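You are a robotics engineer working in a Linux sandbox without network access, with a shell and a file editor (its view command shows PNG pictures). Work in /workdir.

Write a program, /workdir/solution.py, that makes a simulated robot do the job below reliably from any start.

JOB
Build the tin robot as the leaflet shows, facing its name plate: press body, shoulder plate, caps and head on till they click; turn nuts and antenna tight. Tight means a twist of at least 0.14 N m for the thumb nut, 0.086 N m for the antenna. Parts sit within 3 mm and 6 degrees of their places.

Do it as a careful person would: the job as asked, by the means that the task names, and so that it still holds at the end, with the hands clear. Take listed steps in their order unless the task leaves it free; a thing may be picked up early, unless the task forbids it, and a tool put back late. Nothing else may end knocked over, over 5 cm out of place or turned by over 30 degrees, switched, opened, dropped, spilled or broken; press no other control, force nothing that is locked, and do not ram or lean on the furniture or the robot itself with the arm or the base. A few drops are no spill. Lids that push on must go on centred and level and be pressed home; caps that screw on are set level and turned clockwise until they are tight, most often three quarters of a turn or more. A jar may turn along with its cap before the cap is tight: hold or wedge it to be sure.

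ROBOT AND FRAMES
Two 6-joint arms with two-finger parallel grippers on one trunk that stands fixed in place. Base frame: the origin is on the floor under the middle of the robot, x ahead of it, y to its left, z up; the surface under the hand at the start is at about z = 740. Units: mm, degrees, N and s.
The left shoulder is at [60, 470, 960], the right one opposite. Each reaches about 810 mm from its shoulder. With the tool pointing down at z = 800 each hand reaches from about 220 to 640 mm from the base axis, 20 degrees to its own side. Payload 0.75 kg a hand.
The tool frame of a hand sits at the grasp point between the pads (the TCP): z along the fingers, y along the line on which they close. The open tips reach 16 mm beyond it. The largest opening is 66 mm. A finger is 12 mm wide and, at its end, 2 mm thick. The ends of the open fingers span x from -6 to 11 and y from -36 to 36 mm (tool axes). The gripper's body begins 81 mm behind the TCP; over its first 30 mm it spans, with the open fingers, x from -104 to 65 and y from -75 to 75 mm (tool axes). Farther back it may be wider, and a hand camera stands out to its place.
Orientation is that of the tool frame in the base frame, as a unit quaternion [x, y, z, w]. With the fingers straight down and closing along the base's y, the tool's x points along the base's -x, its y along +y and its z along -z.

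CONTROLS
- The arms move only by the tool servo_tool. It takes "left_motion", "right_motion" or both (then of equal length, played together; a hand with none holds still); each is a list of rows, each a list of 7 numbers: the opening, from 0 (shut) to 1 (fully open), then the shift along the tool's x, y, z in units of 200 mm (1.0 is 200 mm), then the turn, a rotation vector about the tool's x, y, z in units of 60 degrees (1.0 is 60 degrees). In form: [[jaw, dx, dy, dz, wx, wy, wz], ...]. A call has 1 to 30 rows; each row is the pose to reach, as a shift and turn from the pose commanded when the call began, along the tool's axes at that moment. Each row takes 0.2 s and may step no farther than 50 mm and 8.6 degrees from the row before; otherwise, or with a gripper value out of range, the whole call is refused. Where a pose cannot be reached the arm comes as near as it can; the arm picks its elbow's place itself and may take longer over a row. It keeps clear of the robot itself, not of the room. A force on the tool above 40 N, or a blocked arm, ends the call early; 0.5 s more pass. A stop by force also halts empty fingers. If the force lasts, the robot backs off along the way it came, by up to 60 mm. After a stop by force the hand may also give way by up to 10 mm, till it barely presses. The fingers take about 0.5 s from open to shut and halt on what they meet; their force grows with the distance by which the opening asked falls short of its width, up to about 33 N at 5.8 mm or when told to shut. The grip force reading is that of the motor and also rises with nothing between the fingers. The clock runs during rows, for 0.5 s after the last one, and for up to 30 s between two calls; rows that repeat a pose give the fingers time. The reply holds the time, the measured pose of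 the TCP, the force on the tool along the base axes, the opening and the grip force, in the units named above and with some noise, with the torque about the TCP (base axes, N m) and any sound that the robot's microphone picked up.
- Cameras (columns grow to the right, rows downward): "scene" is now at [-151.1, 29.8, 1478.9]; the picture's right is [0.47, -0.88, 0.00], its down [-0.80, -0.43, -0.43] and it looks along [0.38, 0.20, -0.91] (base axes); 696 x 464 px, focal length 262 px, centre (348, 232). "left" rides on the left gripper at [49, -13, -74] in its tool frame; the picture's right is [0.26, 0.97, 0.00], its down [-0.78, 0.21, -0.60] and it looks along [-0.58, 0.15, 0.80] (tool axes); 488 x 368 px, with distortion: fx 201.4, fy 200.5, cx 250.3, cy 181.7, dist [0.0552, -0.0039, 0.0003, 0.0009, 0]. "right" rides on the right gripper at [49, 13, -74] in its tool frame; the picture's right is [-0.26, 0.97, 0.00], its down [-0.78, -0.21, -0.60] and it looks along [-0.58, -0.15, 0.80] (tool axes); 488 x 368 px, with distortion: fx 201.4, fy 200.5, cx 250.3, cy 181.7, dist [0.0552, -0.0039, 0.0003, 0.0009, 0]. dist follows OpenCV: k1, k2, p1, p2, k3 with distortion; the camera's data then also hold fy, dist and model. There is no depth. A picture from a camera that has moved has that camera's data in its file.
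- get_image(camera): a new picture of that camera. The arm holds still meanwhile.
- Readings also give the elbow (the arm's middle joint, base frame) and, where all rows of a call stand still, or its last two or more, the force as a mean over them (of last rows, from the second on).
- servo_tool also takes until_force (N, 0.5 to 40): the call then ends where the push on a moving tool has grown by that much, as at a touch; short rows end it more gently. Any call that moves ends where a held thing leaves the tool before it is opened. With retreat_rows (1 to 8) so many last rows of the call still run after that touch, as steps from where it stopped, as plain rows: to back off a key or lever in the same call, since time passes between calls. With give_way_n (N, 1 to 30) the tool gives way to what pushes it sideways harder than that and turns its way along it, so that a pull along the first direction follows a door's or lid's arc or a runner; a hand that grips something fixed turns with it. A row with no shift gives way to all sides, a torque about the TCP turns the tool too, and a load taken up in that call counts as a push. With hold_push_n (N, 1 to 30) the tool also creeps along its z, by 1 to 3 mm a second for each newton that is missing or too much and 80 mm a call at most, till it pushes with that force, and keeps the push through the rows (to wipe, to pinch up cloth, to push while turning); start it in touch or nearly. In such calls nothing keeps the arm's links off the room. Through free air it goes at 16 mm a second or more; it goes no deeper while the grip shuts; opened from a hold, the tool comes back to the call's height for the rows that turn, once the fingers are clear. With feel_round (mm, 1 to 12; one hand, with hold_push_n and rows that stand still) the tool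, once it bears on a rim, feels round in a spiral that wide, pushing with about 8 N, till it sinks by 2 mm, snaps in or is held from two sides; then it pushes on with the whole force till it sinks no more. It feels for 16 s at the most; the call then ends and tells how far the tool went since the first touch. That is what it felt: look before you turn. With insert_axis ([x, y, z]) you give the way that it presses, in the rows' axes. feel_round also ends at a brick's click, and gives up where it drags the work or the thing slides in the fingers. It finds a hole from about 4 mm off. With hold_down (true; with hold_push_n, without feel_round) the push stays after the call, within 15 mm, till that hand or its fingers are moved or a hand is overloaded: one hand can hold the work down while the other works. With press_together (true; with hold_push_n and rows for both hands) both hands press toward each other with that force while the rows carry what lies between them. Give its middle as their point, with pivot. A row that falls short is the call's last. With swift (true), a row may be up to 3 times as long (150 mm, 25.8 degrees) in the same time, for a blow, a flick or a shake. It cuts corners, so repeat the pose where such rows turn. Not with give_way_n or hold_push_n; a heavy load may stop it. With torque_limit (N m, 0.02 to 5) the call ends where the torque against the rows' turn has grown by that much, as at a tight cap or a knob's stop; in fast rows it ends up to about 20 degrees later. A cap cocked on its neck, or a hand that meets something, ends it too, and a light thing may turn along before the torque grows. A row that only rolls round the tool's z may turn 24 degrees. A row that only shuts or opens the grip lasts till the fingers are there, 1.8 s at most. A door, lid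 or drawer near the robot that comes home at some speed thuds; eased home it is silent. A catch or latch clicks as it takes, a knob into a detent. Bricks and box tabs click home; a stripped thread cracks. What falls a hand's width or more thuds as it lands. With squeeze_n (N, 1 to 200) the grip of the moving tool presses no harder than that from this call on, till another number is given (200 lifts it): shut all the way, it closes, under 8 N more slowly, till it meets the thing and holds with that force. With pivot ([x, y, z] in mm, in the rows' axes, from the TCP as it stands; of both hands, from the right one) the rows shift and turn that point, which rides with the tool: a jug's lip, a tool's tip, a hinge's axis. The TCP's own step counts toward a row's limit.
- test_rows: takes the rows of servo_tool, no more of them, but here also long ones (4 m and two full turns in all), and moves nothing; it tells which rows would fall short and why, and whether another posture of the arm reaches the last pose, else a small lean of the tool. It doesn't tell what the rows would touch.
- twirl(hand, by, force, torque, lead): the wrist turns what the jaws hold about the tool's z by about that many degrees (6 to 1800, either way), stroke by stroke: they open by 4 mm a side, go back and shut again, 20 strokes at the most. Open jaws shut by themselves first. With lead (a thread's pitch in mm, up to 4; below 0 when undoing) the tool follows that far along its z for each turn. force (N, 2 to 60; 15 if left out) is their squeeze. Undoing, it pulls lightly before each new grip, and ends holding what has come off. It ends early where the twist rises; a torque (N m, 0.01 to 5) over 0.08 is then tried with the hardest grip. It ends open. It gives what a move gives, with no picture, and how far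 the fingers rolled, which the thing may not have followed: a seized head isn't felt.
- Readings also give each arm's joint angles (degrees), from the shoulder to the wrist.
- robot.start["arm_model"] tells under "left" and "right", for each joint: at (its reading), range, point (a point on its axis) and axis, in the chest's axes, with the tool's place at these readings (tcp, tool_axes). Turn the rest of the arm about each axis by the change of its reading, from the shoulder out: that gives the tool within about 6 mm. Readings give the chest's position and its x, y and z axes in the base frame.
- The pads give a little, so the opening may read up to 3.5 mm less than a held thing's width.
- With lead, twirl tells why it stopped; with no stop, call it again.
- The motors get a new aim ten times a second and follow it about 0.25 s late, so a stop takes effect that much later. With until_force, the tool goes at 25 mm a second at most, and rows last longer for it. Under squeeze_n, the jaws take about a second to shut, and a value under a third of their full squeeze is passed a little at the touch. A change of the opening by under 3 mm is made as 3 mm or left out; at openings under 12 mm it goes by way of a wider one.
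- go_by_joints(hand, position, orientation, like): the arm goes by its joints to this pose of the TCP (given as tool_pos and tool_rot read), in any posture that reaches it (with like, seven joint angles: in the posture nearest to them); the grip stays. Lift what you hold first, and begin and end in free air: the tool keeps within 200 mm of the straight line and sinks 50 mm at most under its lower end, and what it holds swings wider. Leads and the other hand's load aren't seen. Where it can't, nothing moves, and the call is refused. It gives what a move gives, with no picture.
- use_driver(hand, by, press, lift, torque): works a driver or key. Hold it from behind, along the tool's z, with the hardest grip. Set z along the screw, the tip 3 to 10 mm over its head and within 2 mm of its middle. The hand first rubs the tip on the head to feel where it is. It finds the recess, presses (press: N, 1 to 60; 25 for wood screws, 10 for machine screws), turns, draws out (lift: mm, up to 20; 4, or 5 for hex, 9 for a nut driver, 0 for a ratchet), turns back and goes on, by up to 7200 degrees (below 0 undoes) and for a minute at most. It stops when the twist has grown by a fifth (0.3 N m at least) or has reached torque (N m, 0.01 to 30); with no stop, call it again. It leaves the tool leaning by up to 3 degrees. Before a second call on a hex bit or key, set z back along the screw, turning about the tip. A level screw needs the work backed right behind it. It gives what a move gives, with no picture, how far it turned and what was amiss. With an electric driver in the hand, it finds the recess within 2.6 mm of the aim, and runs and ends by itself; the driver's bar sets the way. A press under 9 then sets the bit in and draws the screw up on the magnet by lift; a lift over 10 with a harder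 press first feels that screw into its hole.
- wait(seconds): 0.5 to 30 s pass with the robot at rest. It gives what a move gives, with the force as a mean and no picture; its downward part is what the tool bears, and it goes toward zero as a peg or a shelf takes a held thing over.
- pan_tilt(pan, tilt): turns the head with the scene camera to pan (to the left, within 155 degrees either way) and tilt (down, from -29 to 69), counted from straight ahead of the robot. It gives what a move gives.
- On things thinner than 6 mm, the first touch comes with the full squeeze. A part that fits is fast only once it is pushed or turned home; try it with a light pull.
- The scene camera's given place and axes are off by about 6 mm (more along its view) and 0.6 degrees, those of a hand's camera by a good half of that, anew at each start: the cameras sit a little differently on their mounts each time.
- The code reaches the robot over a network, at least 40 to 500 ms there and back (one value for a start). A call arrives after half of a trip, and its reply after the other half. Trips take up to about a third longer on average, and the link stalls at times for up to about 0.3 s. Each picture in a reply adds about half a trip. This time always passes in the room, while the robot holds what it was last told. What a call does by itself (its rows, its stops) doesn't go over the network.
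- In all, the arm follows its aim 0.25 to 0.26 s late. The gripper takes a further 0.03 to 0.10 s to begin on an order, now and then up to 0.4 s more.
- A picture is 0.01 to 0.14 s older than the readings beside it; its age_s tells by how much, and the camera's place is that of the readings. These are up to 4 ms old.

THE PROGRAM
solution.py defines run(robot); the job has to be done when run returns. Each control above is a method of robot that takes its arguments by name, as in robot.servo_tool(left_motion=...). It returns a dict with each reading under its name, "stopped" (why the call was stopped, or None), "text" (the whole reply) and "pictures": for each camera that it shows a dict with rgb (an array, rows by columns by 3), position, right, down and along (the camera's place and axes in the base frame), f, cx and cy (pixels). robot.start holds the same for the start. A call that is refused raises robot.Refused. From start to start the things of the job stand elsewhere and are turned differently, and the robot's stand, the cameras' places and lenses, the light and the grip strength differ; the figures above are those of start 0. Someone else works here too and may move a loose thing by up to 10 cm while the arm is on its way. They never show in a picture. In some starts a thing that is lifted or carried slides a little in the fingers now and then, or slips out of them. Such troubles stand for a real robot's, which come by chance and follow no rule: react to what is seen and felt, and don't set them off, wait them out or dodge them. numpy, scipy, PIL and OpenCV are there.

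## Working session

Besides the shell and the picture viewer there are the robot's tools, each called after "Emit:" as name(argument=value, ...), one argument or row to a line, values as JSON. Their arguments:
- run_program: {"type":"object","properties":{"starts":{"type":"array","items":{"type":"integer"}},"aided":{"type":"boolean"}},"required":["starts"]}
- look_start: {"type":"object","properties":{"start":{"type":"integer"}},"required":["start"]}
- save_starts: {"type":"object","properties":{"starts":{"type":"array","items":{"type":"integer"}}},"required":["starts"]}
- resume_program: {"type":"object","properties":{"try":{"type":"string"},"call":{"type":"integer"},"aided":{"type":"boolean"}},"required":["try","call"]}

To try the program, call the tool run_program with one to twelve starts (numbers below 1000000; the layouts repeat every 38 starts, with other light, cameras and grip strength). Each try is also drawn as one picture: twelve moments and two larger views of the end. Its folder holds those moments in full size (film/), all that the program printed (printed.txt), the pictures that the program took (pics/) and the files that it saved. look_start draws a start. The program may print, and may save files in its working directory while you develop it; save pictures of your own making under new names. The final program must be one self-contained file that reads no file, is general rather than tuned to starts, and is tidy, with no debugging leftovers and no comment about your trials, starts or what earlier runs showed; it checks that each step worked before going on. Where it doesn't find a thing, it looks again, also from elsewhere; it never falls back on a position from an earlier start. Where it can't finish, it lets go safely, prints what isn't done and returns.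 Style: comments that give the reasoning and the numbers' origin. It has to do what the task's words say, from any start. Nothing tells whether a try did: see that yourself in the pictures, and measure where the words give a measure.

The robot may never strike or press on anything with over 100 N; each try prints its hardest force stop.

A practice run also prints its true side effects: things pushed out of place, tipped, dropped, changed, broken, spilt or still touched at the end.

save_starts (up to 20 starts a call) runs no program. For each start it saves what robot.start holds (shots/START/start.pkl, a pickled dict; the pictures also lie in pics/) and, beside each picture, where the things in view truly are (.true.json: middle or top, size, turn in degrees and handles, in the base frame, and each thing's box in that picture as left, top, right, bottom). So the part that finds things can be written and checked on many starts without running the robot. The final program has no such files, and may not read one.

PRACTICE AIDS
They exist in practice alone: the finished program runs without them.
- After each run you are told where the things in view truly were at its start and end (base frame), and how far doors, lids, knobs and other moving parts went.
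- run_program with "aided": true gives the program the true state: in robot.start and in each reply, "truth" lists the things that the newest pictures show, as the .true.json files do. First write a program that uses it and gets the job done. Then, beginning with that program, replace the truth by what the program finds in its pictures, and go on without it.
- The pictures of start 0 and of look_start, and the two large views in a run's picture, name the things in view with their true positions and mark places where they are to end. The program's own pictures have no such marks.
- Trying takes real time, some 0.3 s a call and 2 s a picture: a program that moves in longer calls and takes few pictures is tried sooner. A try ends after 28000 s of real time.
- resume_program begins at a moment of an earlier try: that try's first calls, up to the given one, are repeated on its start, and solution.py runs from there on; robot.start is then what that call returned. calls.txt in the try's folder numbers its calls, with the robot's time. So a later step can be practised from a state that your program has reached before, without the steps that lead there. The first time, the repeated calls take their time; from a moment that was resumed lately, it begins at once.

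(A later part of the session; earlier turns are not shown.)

View /workdir/m1.png

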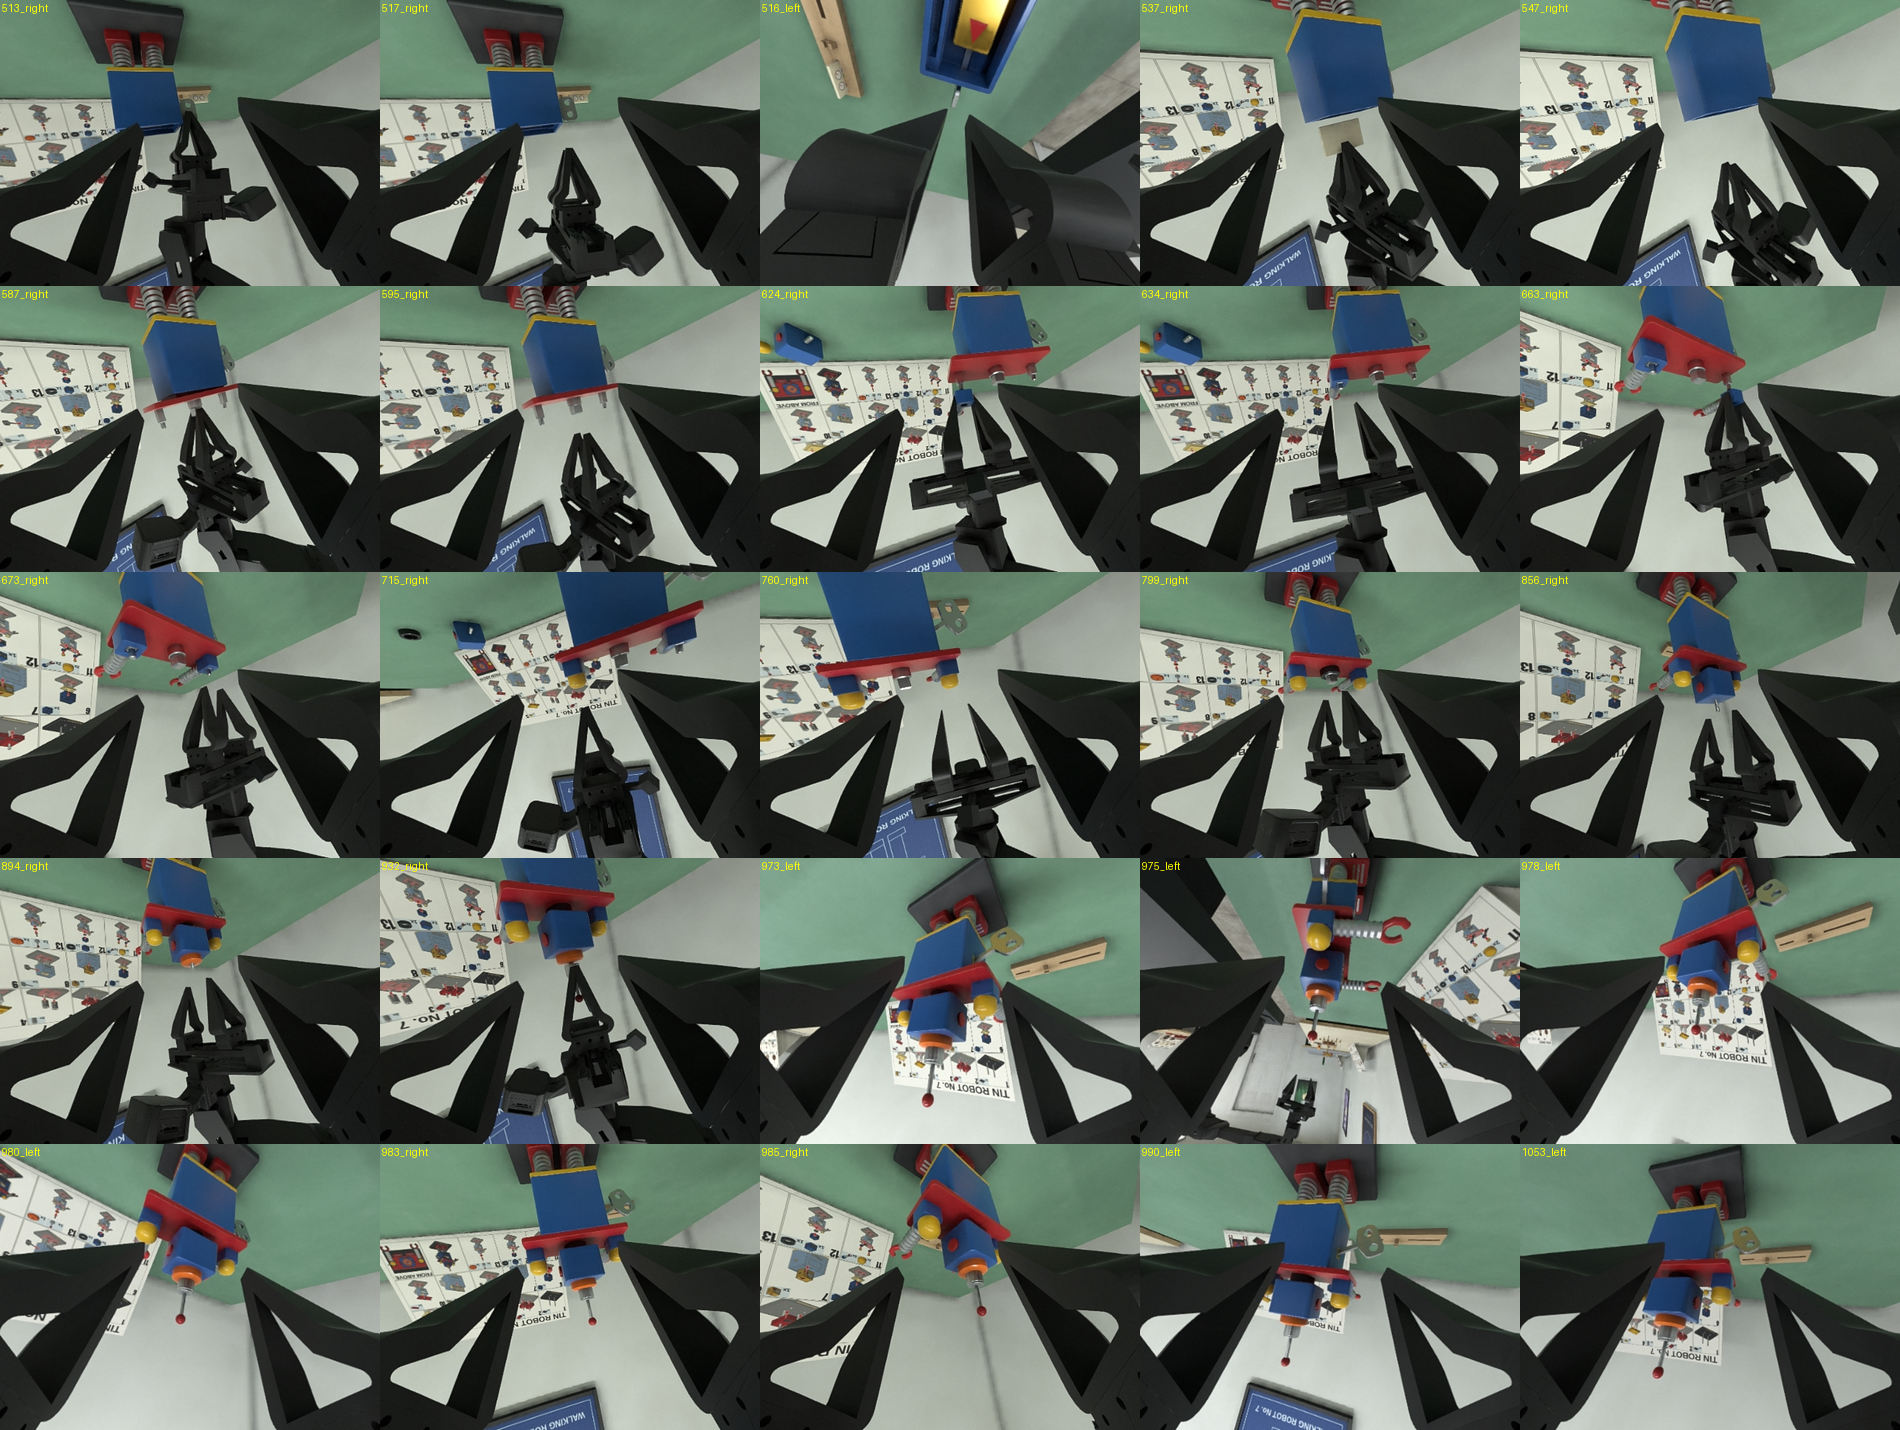

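```bash
cd /workdir && for d in $(ls -d runs/0[67][0-9]_* | tail -90); do if grep -q "placed key" $d/printed.txt 2>/dev/null; then echo "== $d"; grep -E "placed key|nudged key|key could" $d/printed.txt | cut -c1-130; fi; done | tail -120
```

```text
(no output)
```

```bash
cd /workdir && sed -n 1,330p src/h_handle.py
```

```text
# ---------------------------------------------------------------------------
# Picking parts up and setting them down, till the left hand holds one as it is to go on.
# ---------------------------------------------------------------------------

PAD = np.array([3.0, 0.0, 12.2])    # The middle of the pads in the tool's axes, 4 mm from the fingertips.
CORNER = shift(8.6, 0, 16.2)        # The corner of the fingertips that is lowest when the hand reaches far out.
STEEPEST = 56                       # With more lean than this, the cameras come down to the table.


class Grip:
    """Two faces to take a part by. A grip that isn't `final` only serves to move or turn the part.

    A `flat` grip is for a thin part that has fallen over: the fingertips' corners take it by its edges.
    With it, the part has to be let go `short` of its place, as the fingers are in the way."""

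    def __init__(self, centre, axis, width, final=True, room=22.0, pad=PAD, flat=False, short=0.0):
        self.centre, self.axis, self.width, self.final = np.array(centre, float), axis, width, final
        self.room, self.pad, self.flat, self.short = room, pad, flat, short


ON_AXIS = PAD * [0, 1, 1]           # What is to be twirled has to sit on the wrist's axis.
GRIPS = {
    # A rod slips out of the narrow fingertips when the stand is slid, so it is taken 16 mm deeper, and aslant.
    'stand': [Grip((s * 22, 6, 41), X, 5.6, room=14, pad=PAD - 16 * Z) for s in BOTH],
    'foot': [Grip((0, 0, 9), Y, 56.4), Grip((0, 0, 9), X, 31.4, False)],
    'leg': [Grip((0, 0, 36), X, 24), Grip((0, 0, 41), X, 24, False, pad=PAD + 1.5 * Z)],
    'hip': [Grip((0, 0, 9.8), Y, 45.1, room=12), Grip((0, 0, 2.5), Y, 56, False)],
    'nut': [Grip((0, 0, 8.5), X, 19.4, pad=ON_AXIS), Grip((0, 0, 5.5), X, 19.4, False)],
    # The body lies on its only side that is narrow enough for the fingers, so it is turned by a side wall.
    'body': [Grip((0, 0, 62), Y, 56)] + [Grip((x, y, z), X, 4, False, 18) for y, z, x in product((-12, 12), (66, 6), (-38, 38))],
    'motor': [Grip((0, 0, 30), X, 35.2), Grip((0, 0, 30), Y, 25.3), Grip((0, 0, 17), X, 35.2, False),
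              Grip((0, 0, 17), Y, 25.3, False)],
    # Held at the outer end of its wing, the key leaves room for a hand that leans over the body.
    'key': [Grip((2, 0, 4), Y, 3.8), Grip((6, 0, 9), Y, 3.8), Grip((0, 0, 10), X, 25.4, room=14, flat=True, short=12)],
    'panel': [Grip((0, 0, 30), Y, 3.8), Grip((0, 0, 29), X, 55.8, flat=True)],
    'shoulder': [Grip((0, 0, 29), Y, 11.8), Grip((0, 0, 29), X, 11.8)],
    'arm': [Grip((0, 0, 8.5), X, 20.8), Grip((0, -30, 8), X, 14.3, False)],
    'cap': [Grip((0, 0, 6.5), X, 21)],
    'ring': [Grip((0, 0, 6), X, 29.8)],
    # The pads have to cover the head's round ears, or they slide off them.
    # Lying, it can also be taken by its top and bottom, above its rod.
    'head': [Grip((0, 0, 28), Y, 41.6), Grip((0, 0, 20.3), X, 53.8, False, pad=PAD - 5 * Z)]
    + [Grip((*spot, 18.5), Z, 37, False) for spot in ((0, 11), (0, -11), (12, 0), (-12, 0))],
    'crown': [Grip((0, 0, 6), X, 31.4), Grip((0, 0, 3.5), X, 31.4, False)],
    'antenna': [Grip((0, 0, 8.5), X, 17.4, pad=ON_AXIS)],
}


class Grasp:
    """A grip with a direction for the hand; H is the tool's pose in the part's frame.

    The hand is spun about the part's z, skewed off the faces, and tilted about the line that it shuts on.
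    A slewed grasp is also turned off the faces about the direction `up`; it only serves to fetch a far part nearer."""

    def __init__(self, grip, spin, tilt, skew=0, slew=0, up=Z, room=None):
        self.grip, self.spin, self.tilt, self.skew, self.slew = grip, spin, tilt, skew, slew
        pole = X if grip.axis is Z else Z
        self.across = turn(pole, spin)[:3, :3] @ grip.axis
        axes = turn(up, slew)[:3, :3] @ np.c_[np.cross(self.across, -pole), self.across, -pole]
        self.H = pose(grip.centre, axes) @ turn(X, skew) @ turn(Y, tilt) @ shift(*-grip.pad)
        self.gape = min(grip.width / math.cos(slew * RAD) + (room or grip.room) + 0.3 * abs(slew), Arm.FULL)


@cache
def grasps(kind):
    spins = range(0, 360, ROUND if REPEAT.get(kind) == ROUND or kind == 'stand' else 180)
    # What stands in the rack can't be turned, but has some play in its slot; a skew gives 20 mm more reach.
    skews = (0, -6, 6) if kind in RACKED else (0,)
    tilts = [*range(-170, 181, 10), -55, -45, 45, 55]
    options = (Grasp(grip, spin, tilt, skew) for grip in GRIPS[kind] for spin in spins for tilt in tilts for skew in skews
               if not grip.flat or abs(tilt) >= 40 and not skew)

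    def fits(grasp):
        balls = moved(grasp.H, hand_balls(grasp.gape))
        return SHAPES[kind].gaps(balls[:, :3], balls[:, 3]).min() >= 0

    return list(filter(fits, options))


class Handler(Finder):
    BACK = 45.0     # The hand looks from this far before a grasp, and leaves by as much.
    FAR, UTMOST = 640, 770      # From the shoulder, along the table: beyond the one a hand has to lean; the other ends its reach.

    def tool_for(self, P, grasp):
        """The tool's pose for a grasp, lifted where a fingertip would come within 1.3 mm of the table."""
        T = P @ grasp.H
        lowest = apply(T, [(x, y * grasp.grip.width / 2, 16.2) for x in (-1.3, 8.6) for y in BOTH])[:, 2].min()
        return raised(T, np.clip(TABLE_Z + 1.3 - lowest, 0, 7 if grasp.grip.flat else 3))

    def room(self, arm, part, P, grasp, obstacles):
        """The readings for a grasp of the part at P, and the least gap on the way in; None if it can't be done."""
        T = self.tool_for(P, grasp)
        q = arm.posture(T)
        if q is None:
            return None
        way = [q] + [arm.posture(U, q, 2.0) for U in (T @ shift(0, 0, -20), T @ shift(0, 0, -self.BACK), raised(T, 30))]
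        if any(p is None for p in way):
            return None
        gape = grasp.gape
        balls = np.concatenate([arm.balls(p, gape) for p in way[:3]])
        if balls[:, 2].min() < TABLE_Z + 1.5 or part.shape.gaps(apply(inv(P), balls[:, :3]), balls[:, 3]).min() < 0:
            return None
        balls = np.r_[balls, arm.balls(way[3], grasp.grip.width)]
        # The fingertips may come close to the table; for this test they are lifted off it.
        balls[:, 2] = np.maximum(balls[:, 2], np.where(balls[:, 3] < 5, TABLE_Z + 12, 0))
        gap = self.gaps(arm, balls, obstacles, ()).min()
        return (q, gap) if gap > 2.5 else None

    def holds(self, arm, part, P, obstacles, options):
        """Yields those of the grasps that the arm can take the part by, with their costs; upright and near ones first."""
        if not options:
            return
        tools = P @ np.array([g.H for g in options])
        wrists = tools[:, :3, 3] - tools[:, :3, 2] * arm.linkage.hand - arm.linkage.shoulder
        lean, span = np.degrees(np.arccos(np.clip(-tools[:, 2, 2], -1, 1))), np.linalg.norm(wrists, axis=1)
        # The camera is best on the shoulder's side of the hand, where the wrist's roll is in its middle.
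        roll = np.abs(wrap(np.degrees(np.arctan2(-tools[:, 1, 0], -tools[:, 0, 0]) - np.arctan2(wrists[:, 1], wrists[:, 0]))))
        costs = lean + 0.1 * roll + 0.3 * np.maximum(span - 560, 0) + 0.2 * np.maximum(300 - span, 0)
        costs += [6 * abs(grasp.skew) + abs(grasp.slew) + 3 * GRIPS[part.kind].index(grasp.grip)
                  + 100 * grasp.grip.flat for grasp in options]
        # Chance keeps a grasp that has failed from being tried over and over.
        costs += 25 * part.misses * np.random.random(len(options))
        for k in np.argsort(costs):
            if lean[k] < STEEPEST and span[k] < 605 and abs(tools[k, 2, 1]) < 0.2:
                found = self.room(arm, part, P, options[k], obstacles)
                if found:
                    yield costs[k] + 3 * max(10 - found[1], 0), options[k]

    def best_holds(self, arm, part, obstacles, options, count=8):
        return sorted(islice(self.holds(arm, part, part.T, obstacles, options), count), key=lambda hold: hold[0])

    def spots(self, part, arm, obstacles):
        """Free places on the table for the part: near it, and well within the left arm's reach."""
        grid = np.stack(np.meshgrid(np.arange(200, 720, 15.0), np.arange(-600, 850, 15.0)), -1).reshape(-1, 2)
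        radius = np.linalg.norm(np.sort(part.shape.high - part.shape.low)[1:]) / 2
        grid = grid[self.beyond_table(grid) < -min(radius, 35) - 20]
        P, gaps = np.c_[grid, np.full(len(grid), TABLE_Z + 10)], np.full(len(grid), 30.0)
        for T, shape in obstacles:
            gaps = np.minimum(gaps, shape.gaps(apply(inv(T), P), np.full(len(P), radius)))
        reach, own = (np.linalg.norm(grid - a.linkage.shoulder[:2], axis=1) for a in (self.left, arm))
        costs = (0.15 * np.linalg.norm(grid - part.centre[:2], axis=1) - 2 * gaps + np.maximum(reach - 520, 0)
                 + 0.5 * np.maximum(320 - reach, 0) + 0.3 * np.maximum(own - 560, 0) + 0.6 * np.maximum(self.beyond_table(grid) + 90, 0))
        chosen = []
        for k in np.argsort(costs):
            if gaps[k] > 10 and own[k] < 720 and all(np.linalg.norm(grid[k] - spot) > 35 for spot in chosen):
                chosen.append(grid[k])
                if len(chosen) == 30:
                    break
        return chosen

    def places(self, arm, part, grasp, up, spot, obstacles):
        """Yields the poses in which the arm can set the part down from this grasp, with `up` upward."""
        if grasp.H[:3, 2] @ up > -math.cos(STEEPEST * RAD):
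            return
        options = []
        for yaw in range(0, 360, 20):
            P = shift(*spot) @ turn(Z, yaw) @ resting(part.shape, up)
            T = P @ grasp.H
            if np.linalg.norm(T[:3, 3] - T[:3, 2] * arm.linkage.hand - arm.linkage.shoulder) < 605:
                q = arm.posture(T)
                if q is not None:
                    options.append((abs(q[3]) + 0.3 * abs(q[5]) + 2 * max(45 - q[2], 0) + max(30 - q[4], 0), yaw, P))
        for _, _, P in sorted(options)[:10]:
            found = self.room(arm, part, P, grasp, obstacles)
            if found and found[1] > 6:
                yield P

    def next_move(self, part, finals, keep_out=(), ignored=()):
        """The arm and the grasp for the part's next move, and where to set it down (None: it stays in the hand).

        `finals` are the grasps that the part can go on with. With `keep_out`, it only has to leave those shapes.
        Returns None if no move gains anything."""
        obstacles = self.obstacles([part, part.host, *ignored])
        if not keep_out:
            for _, grasp in self.best_holds(self.left, part, obstacles, finals):
                return self.left, grasp, None
        up, later, every = part.T[2, :3], self.obstacles([part]) + list(keep_out), grasps(part.kind)
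        righting = [grasp for grasp in every if grasp.H[2, 2] < -math.cos(52 * RAD)]

        def upright(grasp, lean=40):
            # Where the hand would have to lean by over 45 degrees, the part is set down aslant and rocks upright.
            way = -grasp.H[:3, 2]
            return turn(np.cross(Z, way), angle_between(way, Z) - lean)[:3, 2] if way[2] < 0.7 else Z

        def can(arms, P, options):
            return any(next(self.holds(arm, part, P, later, options), None) for arm in arms)

        def nearer(P):
            reach, was = (np.linalg.norm((T[:3, 3] - self.left.linkage.shoulder)[:2]) for T in (P, part.T))
            return up[2] < 0.9 or bool(keep_out) or reach < was - 40 or can([self.left], P, every[::7]) and not can([self.left], part.T, every)

        # In the order of how much a move gains: which grasps serve, which way is up then, and what must hold there.
        aims = [(righting, upright, lambda P: can([self.left], P, finals)), (righting, upright, nearer)]
        if part.kind in RACKED and up[2] < 0.9:
            aims = [(every, lambda grasp: up, lambda P: can([self.left], P, finals))]
        if up[2] < -0.5:
            # What lies upside down is first set on its side; what can't stand there, aslant on an edge, to tip upright.
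            lean = 40 if any(abs(rest[2]) < 0.2 for rest in RESTS[part.kind]) else 52
            aims.append(([g for g in every if 0.5 < g.H[2, 2] < 0.65], lambda grasp: upright(grasp, lean), lambda P: True))
        if up[2] < 0.9:
            aims.append((every, lambda grasp: up, lambda P: can(self.arms, P, righting)))
        slewed = (Grasp(g.grip, g.spin, g.tilt, 0, slew, up) for g in every for slew in (0, -15, 15, -30, 30, -45, 45)
                  if abs(g.across @ up) < 0.1 and g.H[:3, 2] @ up < -0.5 and (part.kind not in RACKED or not slew) and part.host is None)
        aims.append((slewed, lambda grasp: up, lambda P: can(self.arms, P, righting)))
        for options, upward, serves in aims:
            options = list(options)
            picks = [(cost, arm, grasp) for arm in self.arms for cost, grasp in self.best_holds(arm, part, obstacles, options)]
            # A hand that leans reaches farther, so such grasps are tried too, after the best.
            picks += [(cost + 100, arm, grasp) for arm in self.arms for cost, grasp in
                      self.best_holds(arm, part, obstacles, [g for g in options if abs(g.tilt) >= 30], 4)]
            spots = {arm: self.spots(part, arm, later) for arm in {pick[1] for pick in picks}}
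            for first, last in ((0, 4), (4, 30)):
                for _, arm, grasp in sorted(picks, key=lambda pick: pick[0]):
                    for spot in spots[arm][first:last]:
                        tries = 1 if REPEAT.get(part.kind) == ROUND and upward(grasp) is Z else 5
                        for P in islice(self.places(arm, part, grasp, upward(grasp), spot, later), tries):
                            if serves(settled(part.shape, P)):
                                return arm, grasp, P
        return None

    def sight(self, arm, part, search):
        """Measures a part from where the hand is. One that was slid or rocked upright may have turned by some 20 degrees."""
        self.belief.loosen(part.guess, [1, 1, 0, 0, 0, 1.5] if part.host is None else np.full(6, 0.3))
        together = [part] + [other for other in self.parts if other.root is part.root and other is not part]
        arm.shoot()
        start = self.belief.save()
        for angle in (0, -12, 12, -24, 24) if part.host is None else (0,):
            if angle:
                self.belief.restore(start)
                self.belief.loosen(part.guess, [10, 10, 0, 0, 0, 6])
                part.guess.move([0, 0, 0, 0, 0, angle])
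            # Close up, half of the stand's edges are lost in what its rods mirror.
            if self.fit([arm], together, (8, 4, 2), 24 if angle else search)[part] > (0.65 if angle else FOUND + 0.1 * (not part.built)):
                break
        else:
            if part.built and part.host:
                raise Trouble('the %s is not seen in its place' % part.kind)
            self.seek(arm, part)
        part.doubted = False

    def close_on(self, arm, part, grasp):
        """Grips the part. Returns False, with the hand still empty, if the part isn't where it was."""
        planned, grip = part.T, grasp.grip
        self.park(arm.other)
        self.travel(arm, arm.posture(self.tool_for(planned, grasp) @ shift(0, 0, -self.BACK), None, 0.5), Arm.FULL)
        for search in (24, 0, 0):
            before = part.T
            self.sight(arm, part, search)
            T = self.tool_for(part.T, grasp)
            if np.linalg.norm(part.centre - apply(planned, part.shape.centre)) > 25:
                part.misses = 0         # Someone has moved it, which is not the grasp's fault.
                return False
            if not self.room(arm, part, part.T, grasp, self.obstacles([part, part.host])):
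                return False
            change = to_step(inv(before) @ part.T)
            if np.linalg.norm(change[:3]) < 3 and np.linalg.norm(change[3:]) < 6:
                break
            arm.glide(T @ shift(0, 0, -35))
        part.ups = RESTS[part.kind]
        # On a part that lies flat, the fingertips brush the table.
        T = raised(T, -2 * grip.flat)
        arm.land(T @ shift(0, 0, -30), T, 5, grasp.gape, not grip.flat)
        miss = to_step(inv(T) @ arm.T)
        note('  grasp miss', miss, arm.force, arm.bias)
        if miss[2] < -4 - grip.flat:
            arm.glide(T @ shift(0, 0, -self.BACK))
            raise Trouble('the fingers met something on the way to the %s' % part.kind)
        arm.grip(0)
        for height in (2, 4):
            # Fingers that stay too wide have caught a wider step of the part, just below the grip.
            if arm.opening > grip.width + 1.5 and not grasp.slew and not grip.flat:
                note('  too wide', arm.opening)
                arm.grip(grasp.gape)
                arm.land(raised(T, height + 8), raised(T, height), 3)
                arm.grip(0)
        # The pads give, so the opening reads up to 3.5 mm under the width.
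        if not max(grip.width - 5, 0.3) < arm.opening < (grasp.gape - 3 if grasp.slew else grip.width + 1.5):
            width = arm.opening
            arm.grip(grasp.gape)
            arm.glide(arm.T @ shift(0, 0, -self.BACK))
            raise Trouble('the fingers shut to %.1f mm on the %s' % (width, part.kind))
        return True

    def pick(self, arm, part, grasp):
        part.misses += 1
        if not self.close_on(arm, part, grasp):
            return False
        # The shutting fingers centre the part and square it up.
        held, grip = inv(arm.T) @ part.T, grasp.grip
        middle, across = apply(held, grip.centre), held[:3, :3] @ grasp.across
        squared = turn(np.cross(across, Y), angle_between(across, Y) * (0.6 if grasp.slew and grip.width > 5 else 1))
        held = shift(middle[0], 0, middle[2]) @ squared @ shift(*-middle) @ held
        self.put(part, arm, held, [1.2, 0.3, 0.8, 1.5, 2, 1], grip.pad)
        arm.grasp, arm.stops, arm.failures = grasp, 0, 0
        arm.glide(raised(arm.T, 30), step=10)
        self.gauge([arm], part)
        part.misses = 0
        return True

    def empty(self, arm):
        width = arm.grasp.grip.width
        return arm.opening < max(min(width - 6, 0.7 * width), 0.3)

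    def gauge(self, viewers, part, beside=(), enough=0.62):
        """Measures how the part sits in the hand. Till `enough` of its edges are found, it tries slides and swings."""
        arm = part.host
        if self.empty(arm):
            raise Trouble('the %s has left the fingers' % part.kind)
        if arm.grasp.slew:
            return
        for viewer in viewers:
            viewer.shoot()
        self.belief.loosen(part.guess, [0.6, 0.1, 0.6, 0.5, 1, 0.3])
        start, results = self.belief.save(), []
        slides = [(0, 0, 0)] + [(x, z, a) for a in (0, -12, 12) for x, z in ((0, 4), (4, 2), (-4, 2), (0, 8), (0, -4))]
        for x, z, angle in slides:
            self.belief.restore(start)
            if results:
                self.belief.loosen(part.guess, [2, 0.5, 2, 2, 6, 2])
                part.guess.move([x, 0, z, 0, angle, 0])
            results.append((self.fit(viewers, [part, *beside], (8, 4, 2))[part], self.belief.save()))
            if results[-1][0] > enough:
                break
            if len(results) == 1 and part in self.hidden:
                return
        found, best = max(results, key=lambda result: result[0] + 0.08 * (result is results[0]))
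        self.belief.restore(best)
        note('  in hand', to_step(arm.grasp.H @ inv(arm.T) @ part.T), arm.opening)
```

```bash
cd /workdir && sed -n 330,521p src/h_handle.py; cat dev.py devsol.py resume.py sm.sh | cut -c1-220
```

```text
        note('  in hand', to_step(arm.grasp.H @ inv(arm.T) @ part.T), arm.opening)
        # Against a background of its own colour a part shows few edges, so one that was seen before is given more credit.
        if found < (0.75 * FOUND if beside else FOUND):
            raise Trouble('the %s is not seen in the fingers' % part.kind)

    def let_go(self, arm, gape, back):
        """Opens the fingers and draws them back, or else up."""
        arm.grip(gape)
        ways = [arm.T @ shift(0, 0, -back), raised(arm.T, back), arm.T @ shift(0, 0, -back / 2)]
        arm.glide(next((T for T in ways if arm.posture(T, arm.q, 1.0) is not None), ways[-1]), step=12)

    def lowered(self, arm, P):
        """The part's pose P, turned about the upright so that the hand keeps the heading that was planned for it."""
        M = P @ arm.grasp.H @ inv(arm.T) @ arm.held.T @ inv(P)
        middle = shift(*apply(P, arm.held.shape.centre))
        return middle @ turn(Z, heading([M[0, 0] + M[1, 1], M[1, 0] - M[0, 1]])) @ inv(middle) @ P

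    def feel_down(self, arm):
        """Lowers a part that sits in the fingers nobody knows how, till it keeps the soft arm from following."""
        top, part = arm.T, arm.held
        for depth in range(4, 60, 4):
            arm.glide(raised(top, -depth), step=4)
            if arm.T[2, 3] > top[2, 3] - depth + 3:
                break
        note('  felt down', depth, arm.force)
        self.lose(part)
        self.let_go(arm, arm.opening + 20, self.BACK)

    def set_down(self, arm, P):
        part = arm.held
        self.park(arm.other)
        start = arm.posture(raised(self.lowered(arm, P) @ inv(part.T) @ arm.T, 25), None, 0.5)
        if start is None:
            raise Trouble('the %s can not be set down as it is held' % part.kind)
        self.travel(arm, start)
        try:
            self.gauge([arm], part)
        except Trouble:
            if not self.empty(arm):
                self.feel_down(arm)
            raise
        P = self.lowered(arm, P)
        T = P @ inv(part.T) @ arm.T
        # It is aimed 1 mm into the table, so that the part surely stands before the fingers open.
        arm.land(raised(T, 15), raised(T, -1), 3, free=False)
        note('  set down miss', to_step(inv(T) @ arm.T), arm.force)
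        P = shift(*((part.centre - apply(P, part.shape.centre)) * [1, 1, 0])) @ P
        self.lay(part, settled(part.shape, P), 2, 3)
        self.let_go(arm, arm.grasp.gape, self.BACK)
        # What was held askew has swung in the fingers, what can't stand has tipped over, and a thin part may have.
        if part.kind in RACKED:
            part.ups = RESTS[part.kind]
        if (arm.grasp.slew or 0.17 < part.T[2, 2] < 0.9
                or part.kind in RACKED and self.look([arm], [part], reaches=(8, 4, 2), search=12)[part] < 0.58):
            point = part.centre
            self.lose(part)
            self.inspect(point)
            if not part.guess:
                raise Trouble('the %s was not seen again after it was set down' % part.kind)

    def put_away(self, arm):
        """Sets down what the hand holds, with as little turning as may be. If that has failed twice,
        the part is lowered by feel: over a free spot if there is a way to one, or else where it is."""
        part, obstacles = arm.held, self.obstacles()
        spots, arm.grasp = self.spots(part, arm, obstacles), copy(arm.grasp)
        arm.grasp.H, arm.failures = inv(part.T) @ arm.T, arm.failures + 1
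        ups = sorted(RESTS[part.kind], key=lambda up: -up @ part.T[2, :3])
        for up, spot in product(ups, spots[arm.failures - 1:] if arm.failures < 3 else []):
            for P in self.places(arm, part, arm.grasp, up, spot, obstacles):
                return self.set_down(arm, P)
        height = TABLE_Z + 30 + max(self.load(arm)[:, 2].max(), 16)
        postures = (arm.posture(downward([*spot, height], heading(spot - arm.linkage.shoulder[:2]))) for spot in spots)
        for q in islice((q for q in postures if q is not None), 2):
            if self.route(arm, q) is not None:
                self.travel(arm, q)
                break
        part.misses = 2
        self.feel_down(arm)

    def shove(self, point, radius):
        """Pushes a thing that can't be made out or gripped with the fingertips, so that it comes to lie in the open."""
        obstacles, options = self.obstacles(), []
        for arm, yaw in product(self.arms, range(0, 360, 30)):
            frame = shift(*point[:2], TABLE_Z) @ turn(Z, yaw)
            end = apply(frame, [[30 + radius, 0, 10]])
            if arm.held or self.beyond_table(end[0]) > -40:
                continue
            crowded = -min(shape.gaps(apply(inv(T), end), np.array([radius]))[0] for T, shape in obstacles)
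            # Chance keeps a second try from being the same as the first.
            cost = 2 * crowded + 0.3 * abs(np.linalg.norm(end - arm.linkage.shoulder) - 480) + 30 * np.random.random()
            # The fingertips pass 6 mm over the table, or as far over the stand's plate.
            for height, half, pitch, lean in product((6, 21), (0, 180), (0, -20, 20, -40, 40), (0, -25, 25)):
                hand = shift(0, 0, height) @ turn(X, lean) @ downward(np.zeros(3), half, pitch) @ shift(-3.6, 0, -16.2)
                path = [frame @ shift(x, 0, z) @ hand for x, z in ((-radius - 12, 60), (-radius - 12, 0), (0, 0), (30, 0), (20, 60))]
                options.append((cost + abs(pitch) + abs(lean) + 3 * height, arm, path))
        for _, arm, path in sorted(options, key=lambda option: option[0]):
            way = [arm.posture(T) for T in path]
            if all(q is not None and np.abs(q - way[0]).max() < 50 for q in way) and all(
                    self.gaps(arm, arm.balls(q, 12), obstacles, ()).min() > 2 for q in way):
                note('shove', arm.side, point, path[3][:3, 3] - path[2][:3, 3], path[2][:3, 2:])
                self.park(arm.other)
                self.travel(arm, way[0], 12)
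                arm.glide(*path[1:], step=8)
                return

    def rake_from(self, part):
        """An arm, and a pose in which its shut fingers rest on the part: behind its far edge if they reach so far,
        or else on its top. Returns None if they don't reach it at all."""
        obstacles, heights = self.obstacles([part]), np.arange(3.0, 85, 1.5)
        for beyond, arm, pitch, yaw in product(range(60, -45, -3), self.arms, (35, 45, 52, 57), (0, -20, 20)):
            way = (part.centre - arm.linkage.shoulder) * [1, 1, 0]
            if arm.held or np.linalg.norm(way) + beyond > self.UTMOST:
                continue
            T = downward([*(part.centre + beyond * unit(way))[:2], TABLE_Z], heading(way) + yaw, pitch) @ inv(CORNER)
            balls = np.concatenate([moved(inv(part.T) @ raised(T, height), hand_balls(0)) for height in heights])
            touching = part.shape.gaps(balls[:, :3], balls[:, 3]).reshape(len(heights), -1).min(1) < 0
            T = raised(T, heights[touching].max(initial=0))
            postures = [arm.posture(U) for U in (T, raised(T, 30), self.drawn_in(arm, T))]
            if touching.any() and all(q is not None for q in postures):
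                balls = np.concatenate([arm.balls(q, jaw) for q, jaw in zip(postures, (0, Arm.FULL, 0))])
                if self.gaps(arm, balls, obstacles, ()).min() > 4:
                    return arm, T
        return None

    def drawn_in(self, arm, T):
        """Where a raking hand ends: 45 mm nearer, and steeper, which keeps the wrist clear of its dead point."""
        return shift(*(45 * unit((arm.linkage.shoulder - T[:3, 3]) * [1, 1, 0]))) @ T @ CORNER @ turn(Y, 10) @ inv(CORNER)

    def rake(self, part, arm, T):
        """Draws a part that is too far for any grasp nearer, with the fingers bearing on it by 5 N."""
        planned, up = part.centre, part.T[2, :3]
        self.park(arm.other)
        self.travel(arm, arm.posture(raised(T, 30)), Arm.FULL)
        self.sight(arm, part, 24)
        T = shift(*(part.centre - planned)) @ T
        note('rake', part.kind, arm.side, part.centre, T[:3, 3], T[:3, 2])
        arm.grip(0)
        arm.land(raised(T, 20), T, 4, free=False)
        arm.play([aim + arm.bend(-5 * Z) for aim in arm.lead(arm.line([T, self.drawn_in(arm, T)], 4, arm.q), arm.q)])
        note('  raked', arm.T[:3, 3] - T[:3, 3], arm.force)
        self.lose(part)
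        part.ups = [rest for rest in part.ups if rest @ up > -0.5]      # It may have tipped, but not turned over.
        arm.glide(raised(arm.T, 45))

    def dislodge(self, part):
        """Changes how a part lies that no hand can get at, after which it has to be found anew."""
        far = min(np.linalg.norm((part.centre - arm.linkage.shoulder)[:2]) for arm in self.arms) > self.FAR
        if far and (start := self.rake_from(part)):
            self.rake(part, *start)
        else:
            self.lose(part)
            self.shove(part.whence, part.shape.radius)
        part.misses = 0

    def loose(self):
        return [part for part in self.parts if part.host is None and not part.built and part.kind != 'rack']

    def upright_grasps(self, part):
        return [g for g in grasps(part.kind) if g.grip.final and not g.tilt]

    def make_room(self, part, finals, keep_out):
        """Moves away a loose neighbour that keeps the hands from the part. Returns False if there is none."""
        others = [other for other in self.loose() if other is not part]
        move = self.next_move(part, finals, keep_out, others)
        hands_room = [(shift(*part.centre[:2], TABLE_Z), Shape(rod(360, 0, 100, BLACK)))]
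        for other in others if move else []:
            if not self.room(move[0], part, part.T, move[1], [(other.T, other.shape)]):
                note('blocker', other.kind, other.centre)
                self.fetch(other, self.upright_grasps(other), [*keep_out, *hands_room], False)
                return True
        return False

    def fetch(self, part, finals, keep_out=(), may_clear=True):
        """Moves the part till the left hand holds it by a final grasp, or till it has left the shapes `keep_out`."""
        for _ in range(8):
            stubborn = part.misses > 2 and part.host is None
            move = None if stubborn else self.next_move(part, finals, keep_out)
            if move is None:
                if may_clear and not stubborn and self.make_room(part, finals, keep_out):
                    continue
                if part.host is None:
                    self.dislodge(part)
                raise Trouble('no hand can get at the %s' % part.kind)
            arm, grasp, place = move
            note('move', part.kind, arm.side, grasp.grip.centre, grasp.spin, grasp.tilt, grasp.slew, part.centre, place is not None and place[:3, 3])
            if self.pick(arm, part, grasp):
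                if place is None:
                    return
                self.set_down(arm, place)
                if keep_out:
                    return
        raise Trouble('the %s could not be brought to hand' % part.kind)
import glob as _g, pickle, sys, os, time, json
for _f in sorted(_g.glob('/workdir/src/*.py')): exec(compile(open(_f).read(),_f,'exec'))
from mont import mont
np.set_printoptions(linewidth=200,suppress=True,precision=2)
def overlay(sightings,scale=3,crop=True,pad=12,size=None,flip=True):
    pic=sightings[0].picture
    im=cv2.resize(np.clip(pic.rgb[:,:,::-1],0,255).astype(np.uint8),None,fx=scale,fy=scale,interpolation=cv2.INTER_CUBIC)
    act=lay_out(sightings,2.0); pts=[]
    for s in act:
        s.find_edges(3); s.pull(.9)
        for uv,sh in zip(s.uv,s.shares):
            p=(uv+.5)*scale-.5; pts.append(p)
            cv2.circle(im,(int(p[0]*16),int(p[1]*16)),12,(0,255,0) if sh>.4 else (255,0,255),-1,cv2.LINE_AA,4)
    if crop and pts:
        pts=np.array(pts); lo=pts.min(0); hi=pts.max(0); c=(lo+hi)/2; h=int(max(hi-lo)/2+pad*scale)
        im=cv2.getRectSubPix(im,(2*h,2*h),(round(c[0])-.5,round(c[1])-.5))
    if size: im=cv2.resize(im,(size,int(size*im.shape[0]/im.shape[1])),interpolation=cv2.INTER_AREA if im.shape[1]>size else cv2.INTER_CUBIC)
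    return cv2.rotate(im,cv2.ROTATE_180) if flip else im
NAME={'robot stand':'stand','robot foot':'foot','robot leg':'leg','hip plate':'hip','spring motor':'motor','chest panel':'panel','winding key':'key','robot arm':'arm','neck ring':'ring','crown disc':'crown','thumb nut':'
def truth_pose(t):
    n=NAME[t['name']]; T=shift(*t['centre'])@turn(Z,t['yaw'])@turn(X,t['tilt'])@shift(*-SHAPES[n].centre)
    if n not in('panel','key') and t['foot_top_z'][0]<742:
        T[2,3]+=740-(apply(T,SHAPES[n].vertices)[:,2].min() if t['tilt']>45 else T[2,3])
    return n,T
import sys; sys.path.insert(0,'/workdir')
from xp import *
def run(robot):
    if robot.start['time_s']>1:
        exec(open('/workdir/resume.py').read(),dict(globals(),robot=Rec(robot))); return
    sc=Job(Rec(robot)); n=int(os.getcwd().split('start')[-1])
    if 4180<=n<4300:
        sc.attempt(lambda: sc.take_stock(sc.kit)); save(sc,'stock'); json.dump(list(G.every.values()),open('/workdir/lay/%d.json'%(n%38),'w'))
        os.system('cp ck_%d.pkl /workdir/lay/%d.pkl; rm -f ck_*.pkl'%(G.n,n%38)); robot.pan_tilt(pan=150,tilt=-25); return
    if 1000<=n<2000:
        exec(open('/workdir/e4.py').read(),globals())
        K=['leg','cap','motor','foot','crown','arm','head','nut','antenna','hip','body','ring','shoulder']; k=(n*7)%13
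        droptest(sc,(K[k:]+K[:k])*2,n)
    else:
        if 2000<=n<3000:
            old=Builder.press
            Builder.press=lambda s,step,T: None if s.left.held else old(s,step,T)
        if 5000<=n<6000:
            old=Builder.press
            Builder.press=lambda s,step,T: None if step.pushes<3 and step in (s.steps[7],s.steps[14],s.steps[17]) else old(s,step,T)
        old2=Job.carry_out; once=[]
        def hook(s,step):
            if 3000<=n<3500 and step.kind=='nut' and not once:
                once.append(1); p=s.choose(step); s.lay(p,p.T@shift(0,0,14)@UNDER); note('HOOK nut flipped in the model')
            if 3500<=n<3800 and step.kind=='shoulder' and not once:
                once.append(1); k=s.steps[9]; s.hover(k); s.take_hold(k); a=s.left; a.grip(0)
                a.glide(shift(*(s.goal(k)[:3,0]*75))@a.T,step=6); a.grip(30); a.glide(raised(a.T,60)); note('HOOK key dropped')
            return old2(s,step)
        Job.carry_out=hook
        sc.run()
    note_stage(sc,'end'); report(sc)
sc=load('052_start1/ck_510.pkl',robot)
step=sc.steps[10]; step.part=p=sc.first('panel'); arm=sc.left
sc.fetch(p,sc.final_grasps(step))
sc.travel(arm,arm.posture(downward((540,380,790),20)@turn(X,35))); arm.grip(40); sc.lose(p)
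try: sc.attempt(sc.carry_out,step)
except Trouble as e: print(e)
note_stage(sc,'end'); sc.finish(); report(sc)
#!/bin/bash
# summary of a batch
for d in /workdir/runs/$1_start*; do echo "== $(basename $d) $(grep -c 'CHECKPOINT done' $d/out.txt) steps; scrubs $(grep -c ' scrub 0.50' $d/out.txt) moves $(grep -c ' move ' $d/out.txt) real $(grep 'CHECKPOINT end' $d/
grep -h "TROUBLE\|EXCEPTION\| gone \|too wide\|nudged\|hunch\|shadowed\|REFUSED\|thud\|crack" $d/out.txt | sed 's/  */ /g; s/ real [0-9]*//; s/CHECKPOINT //' | cut -c1-130 | head -${2:-12}; grep -h "could not\|not clearl
```

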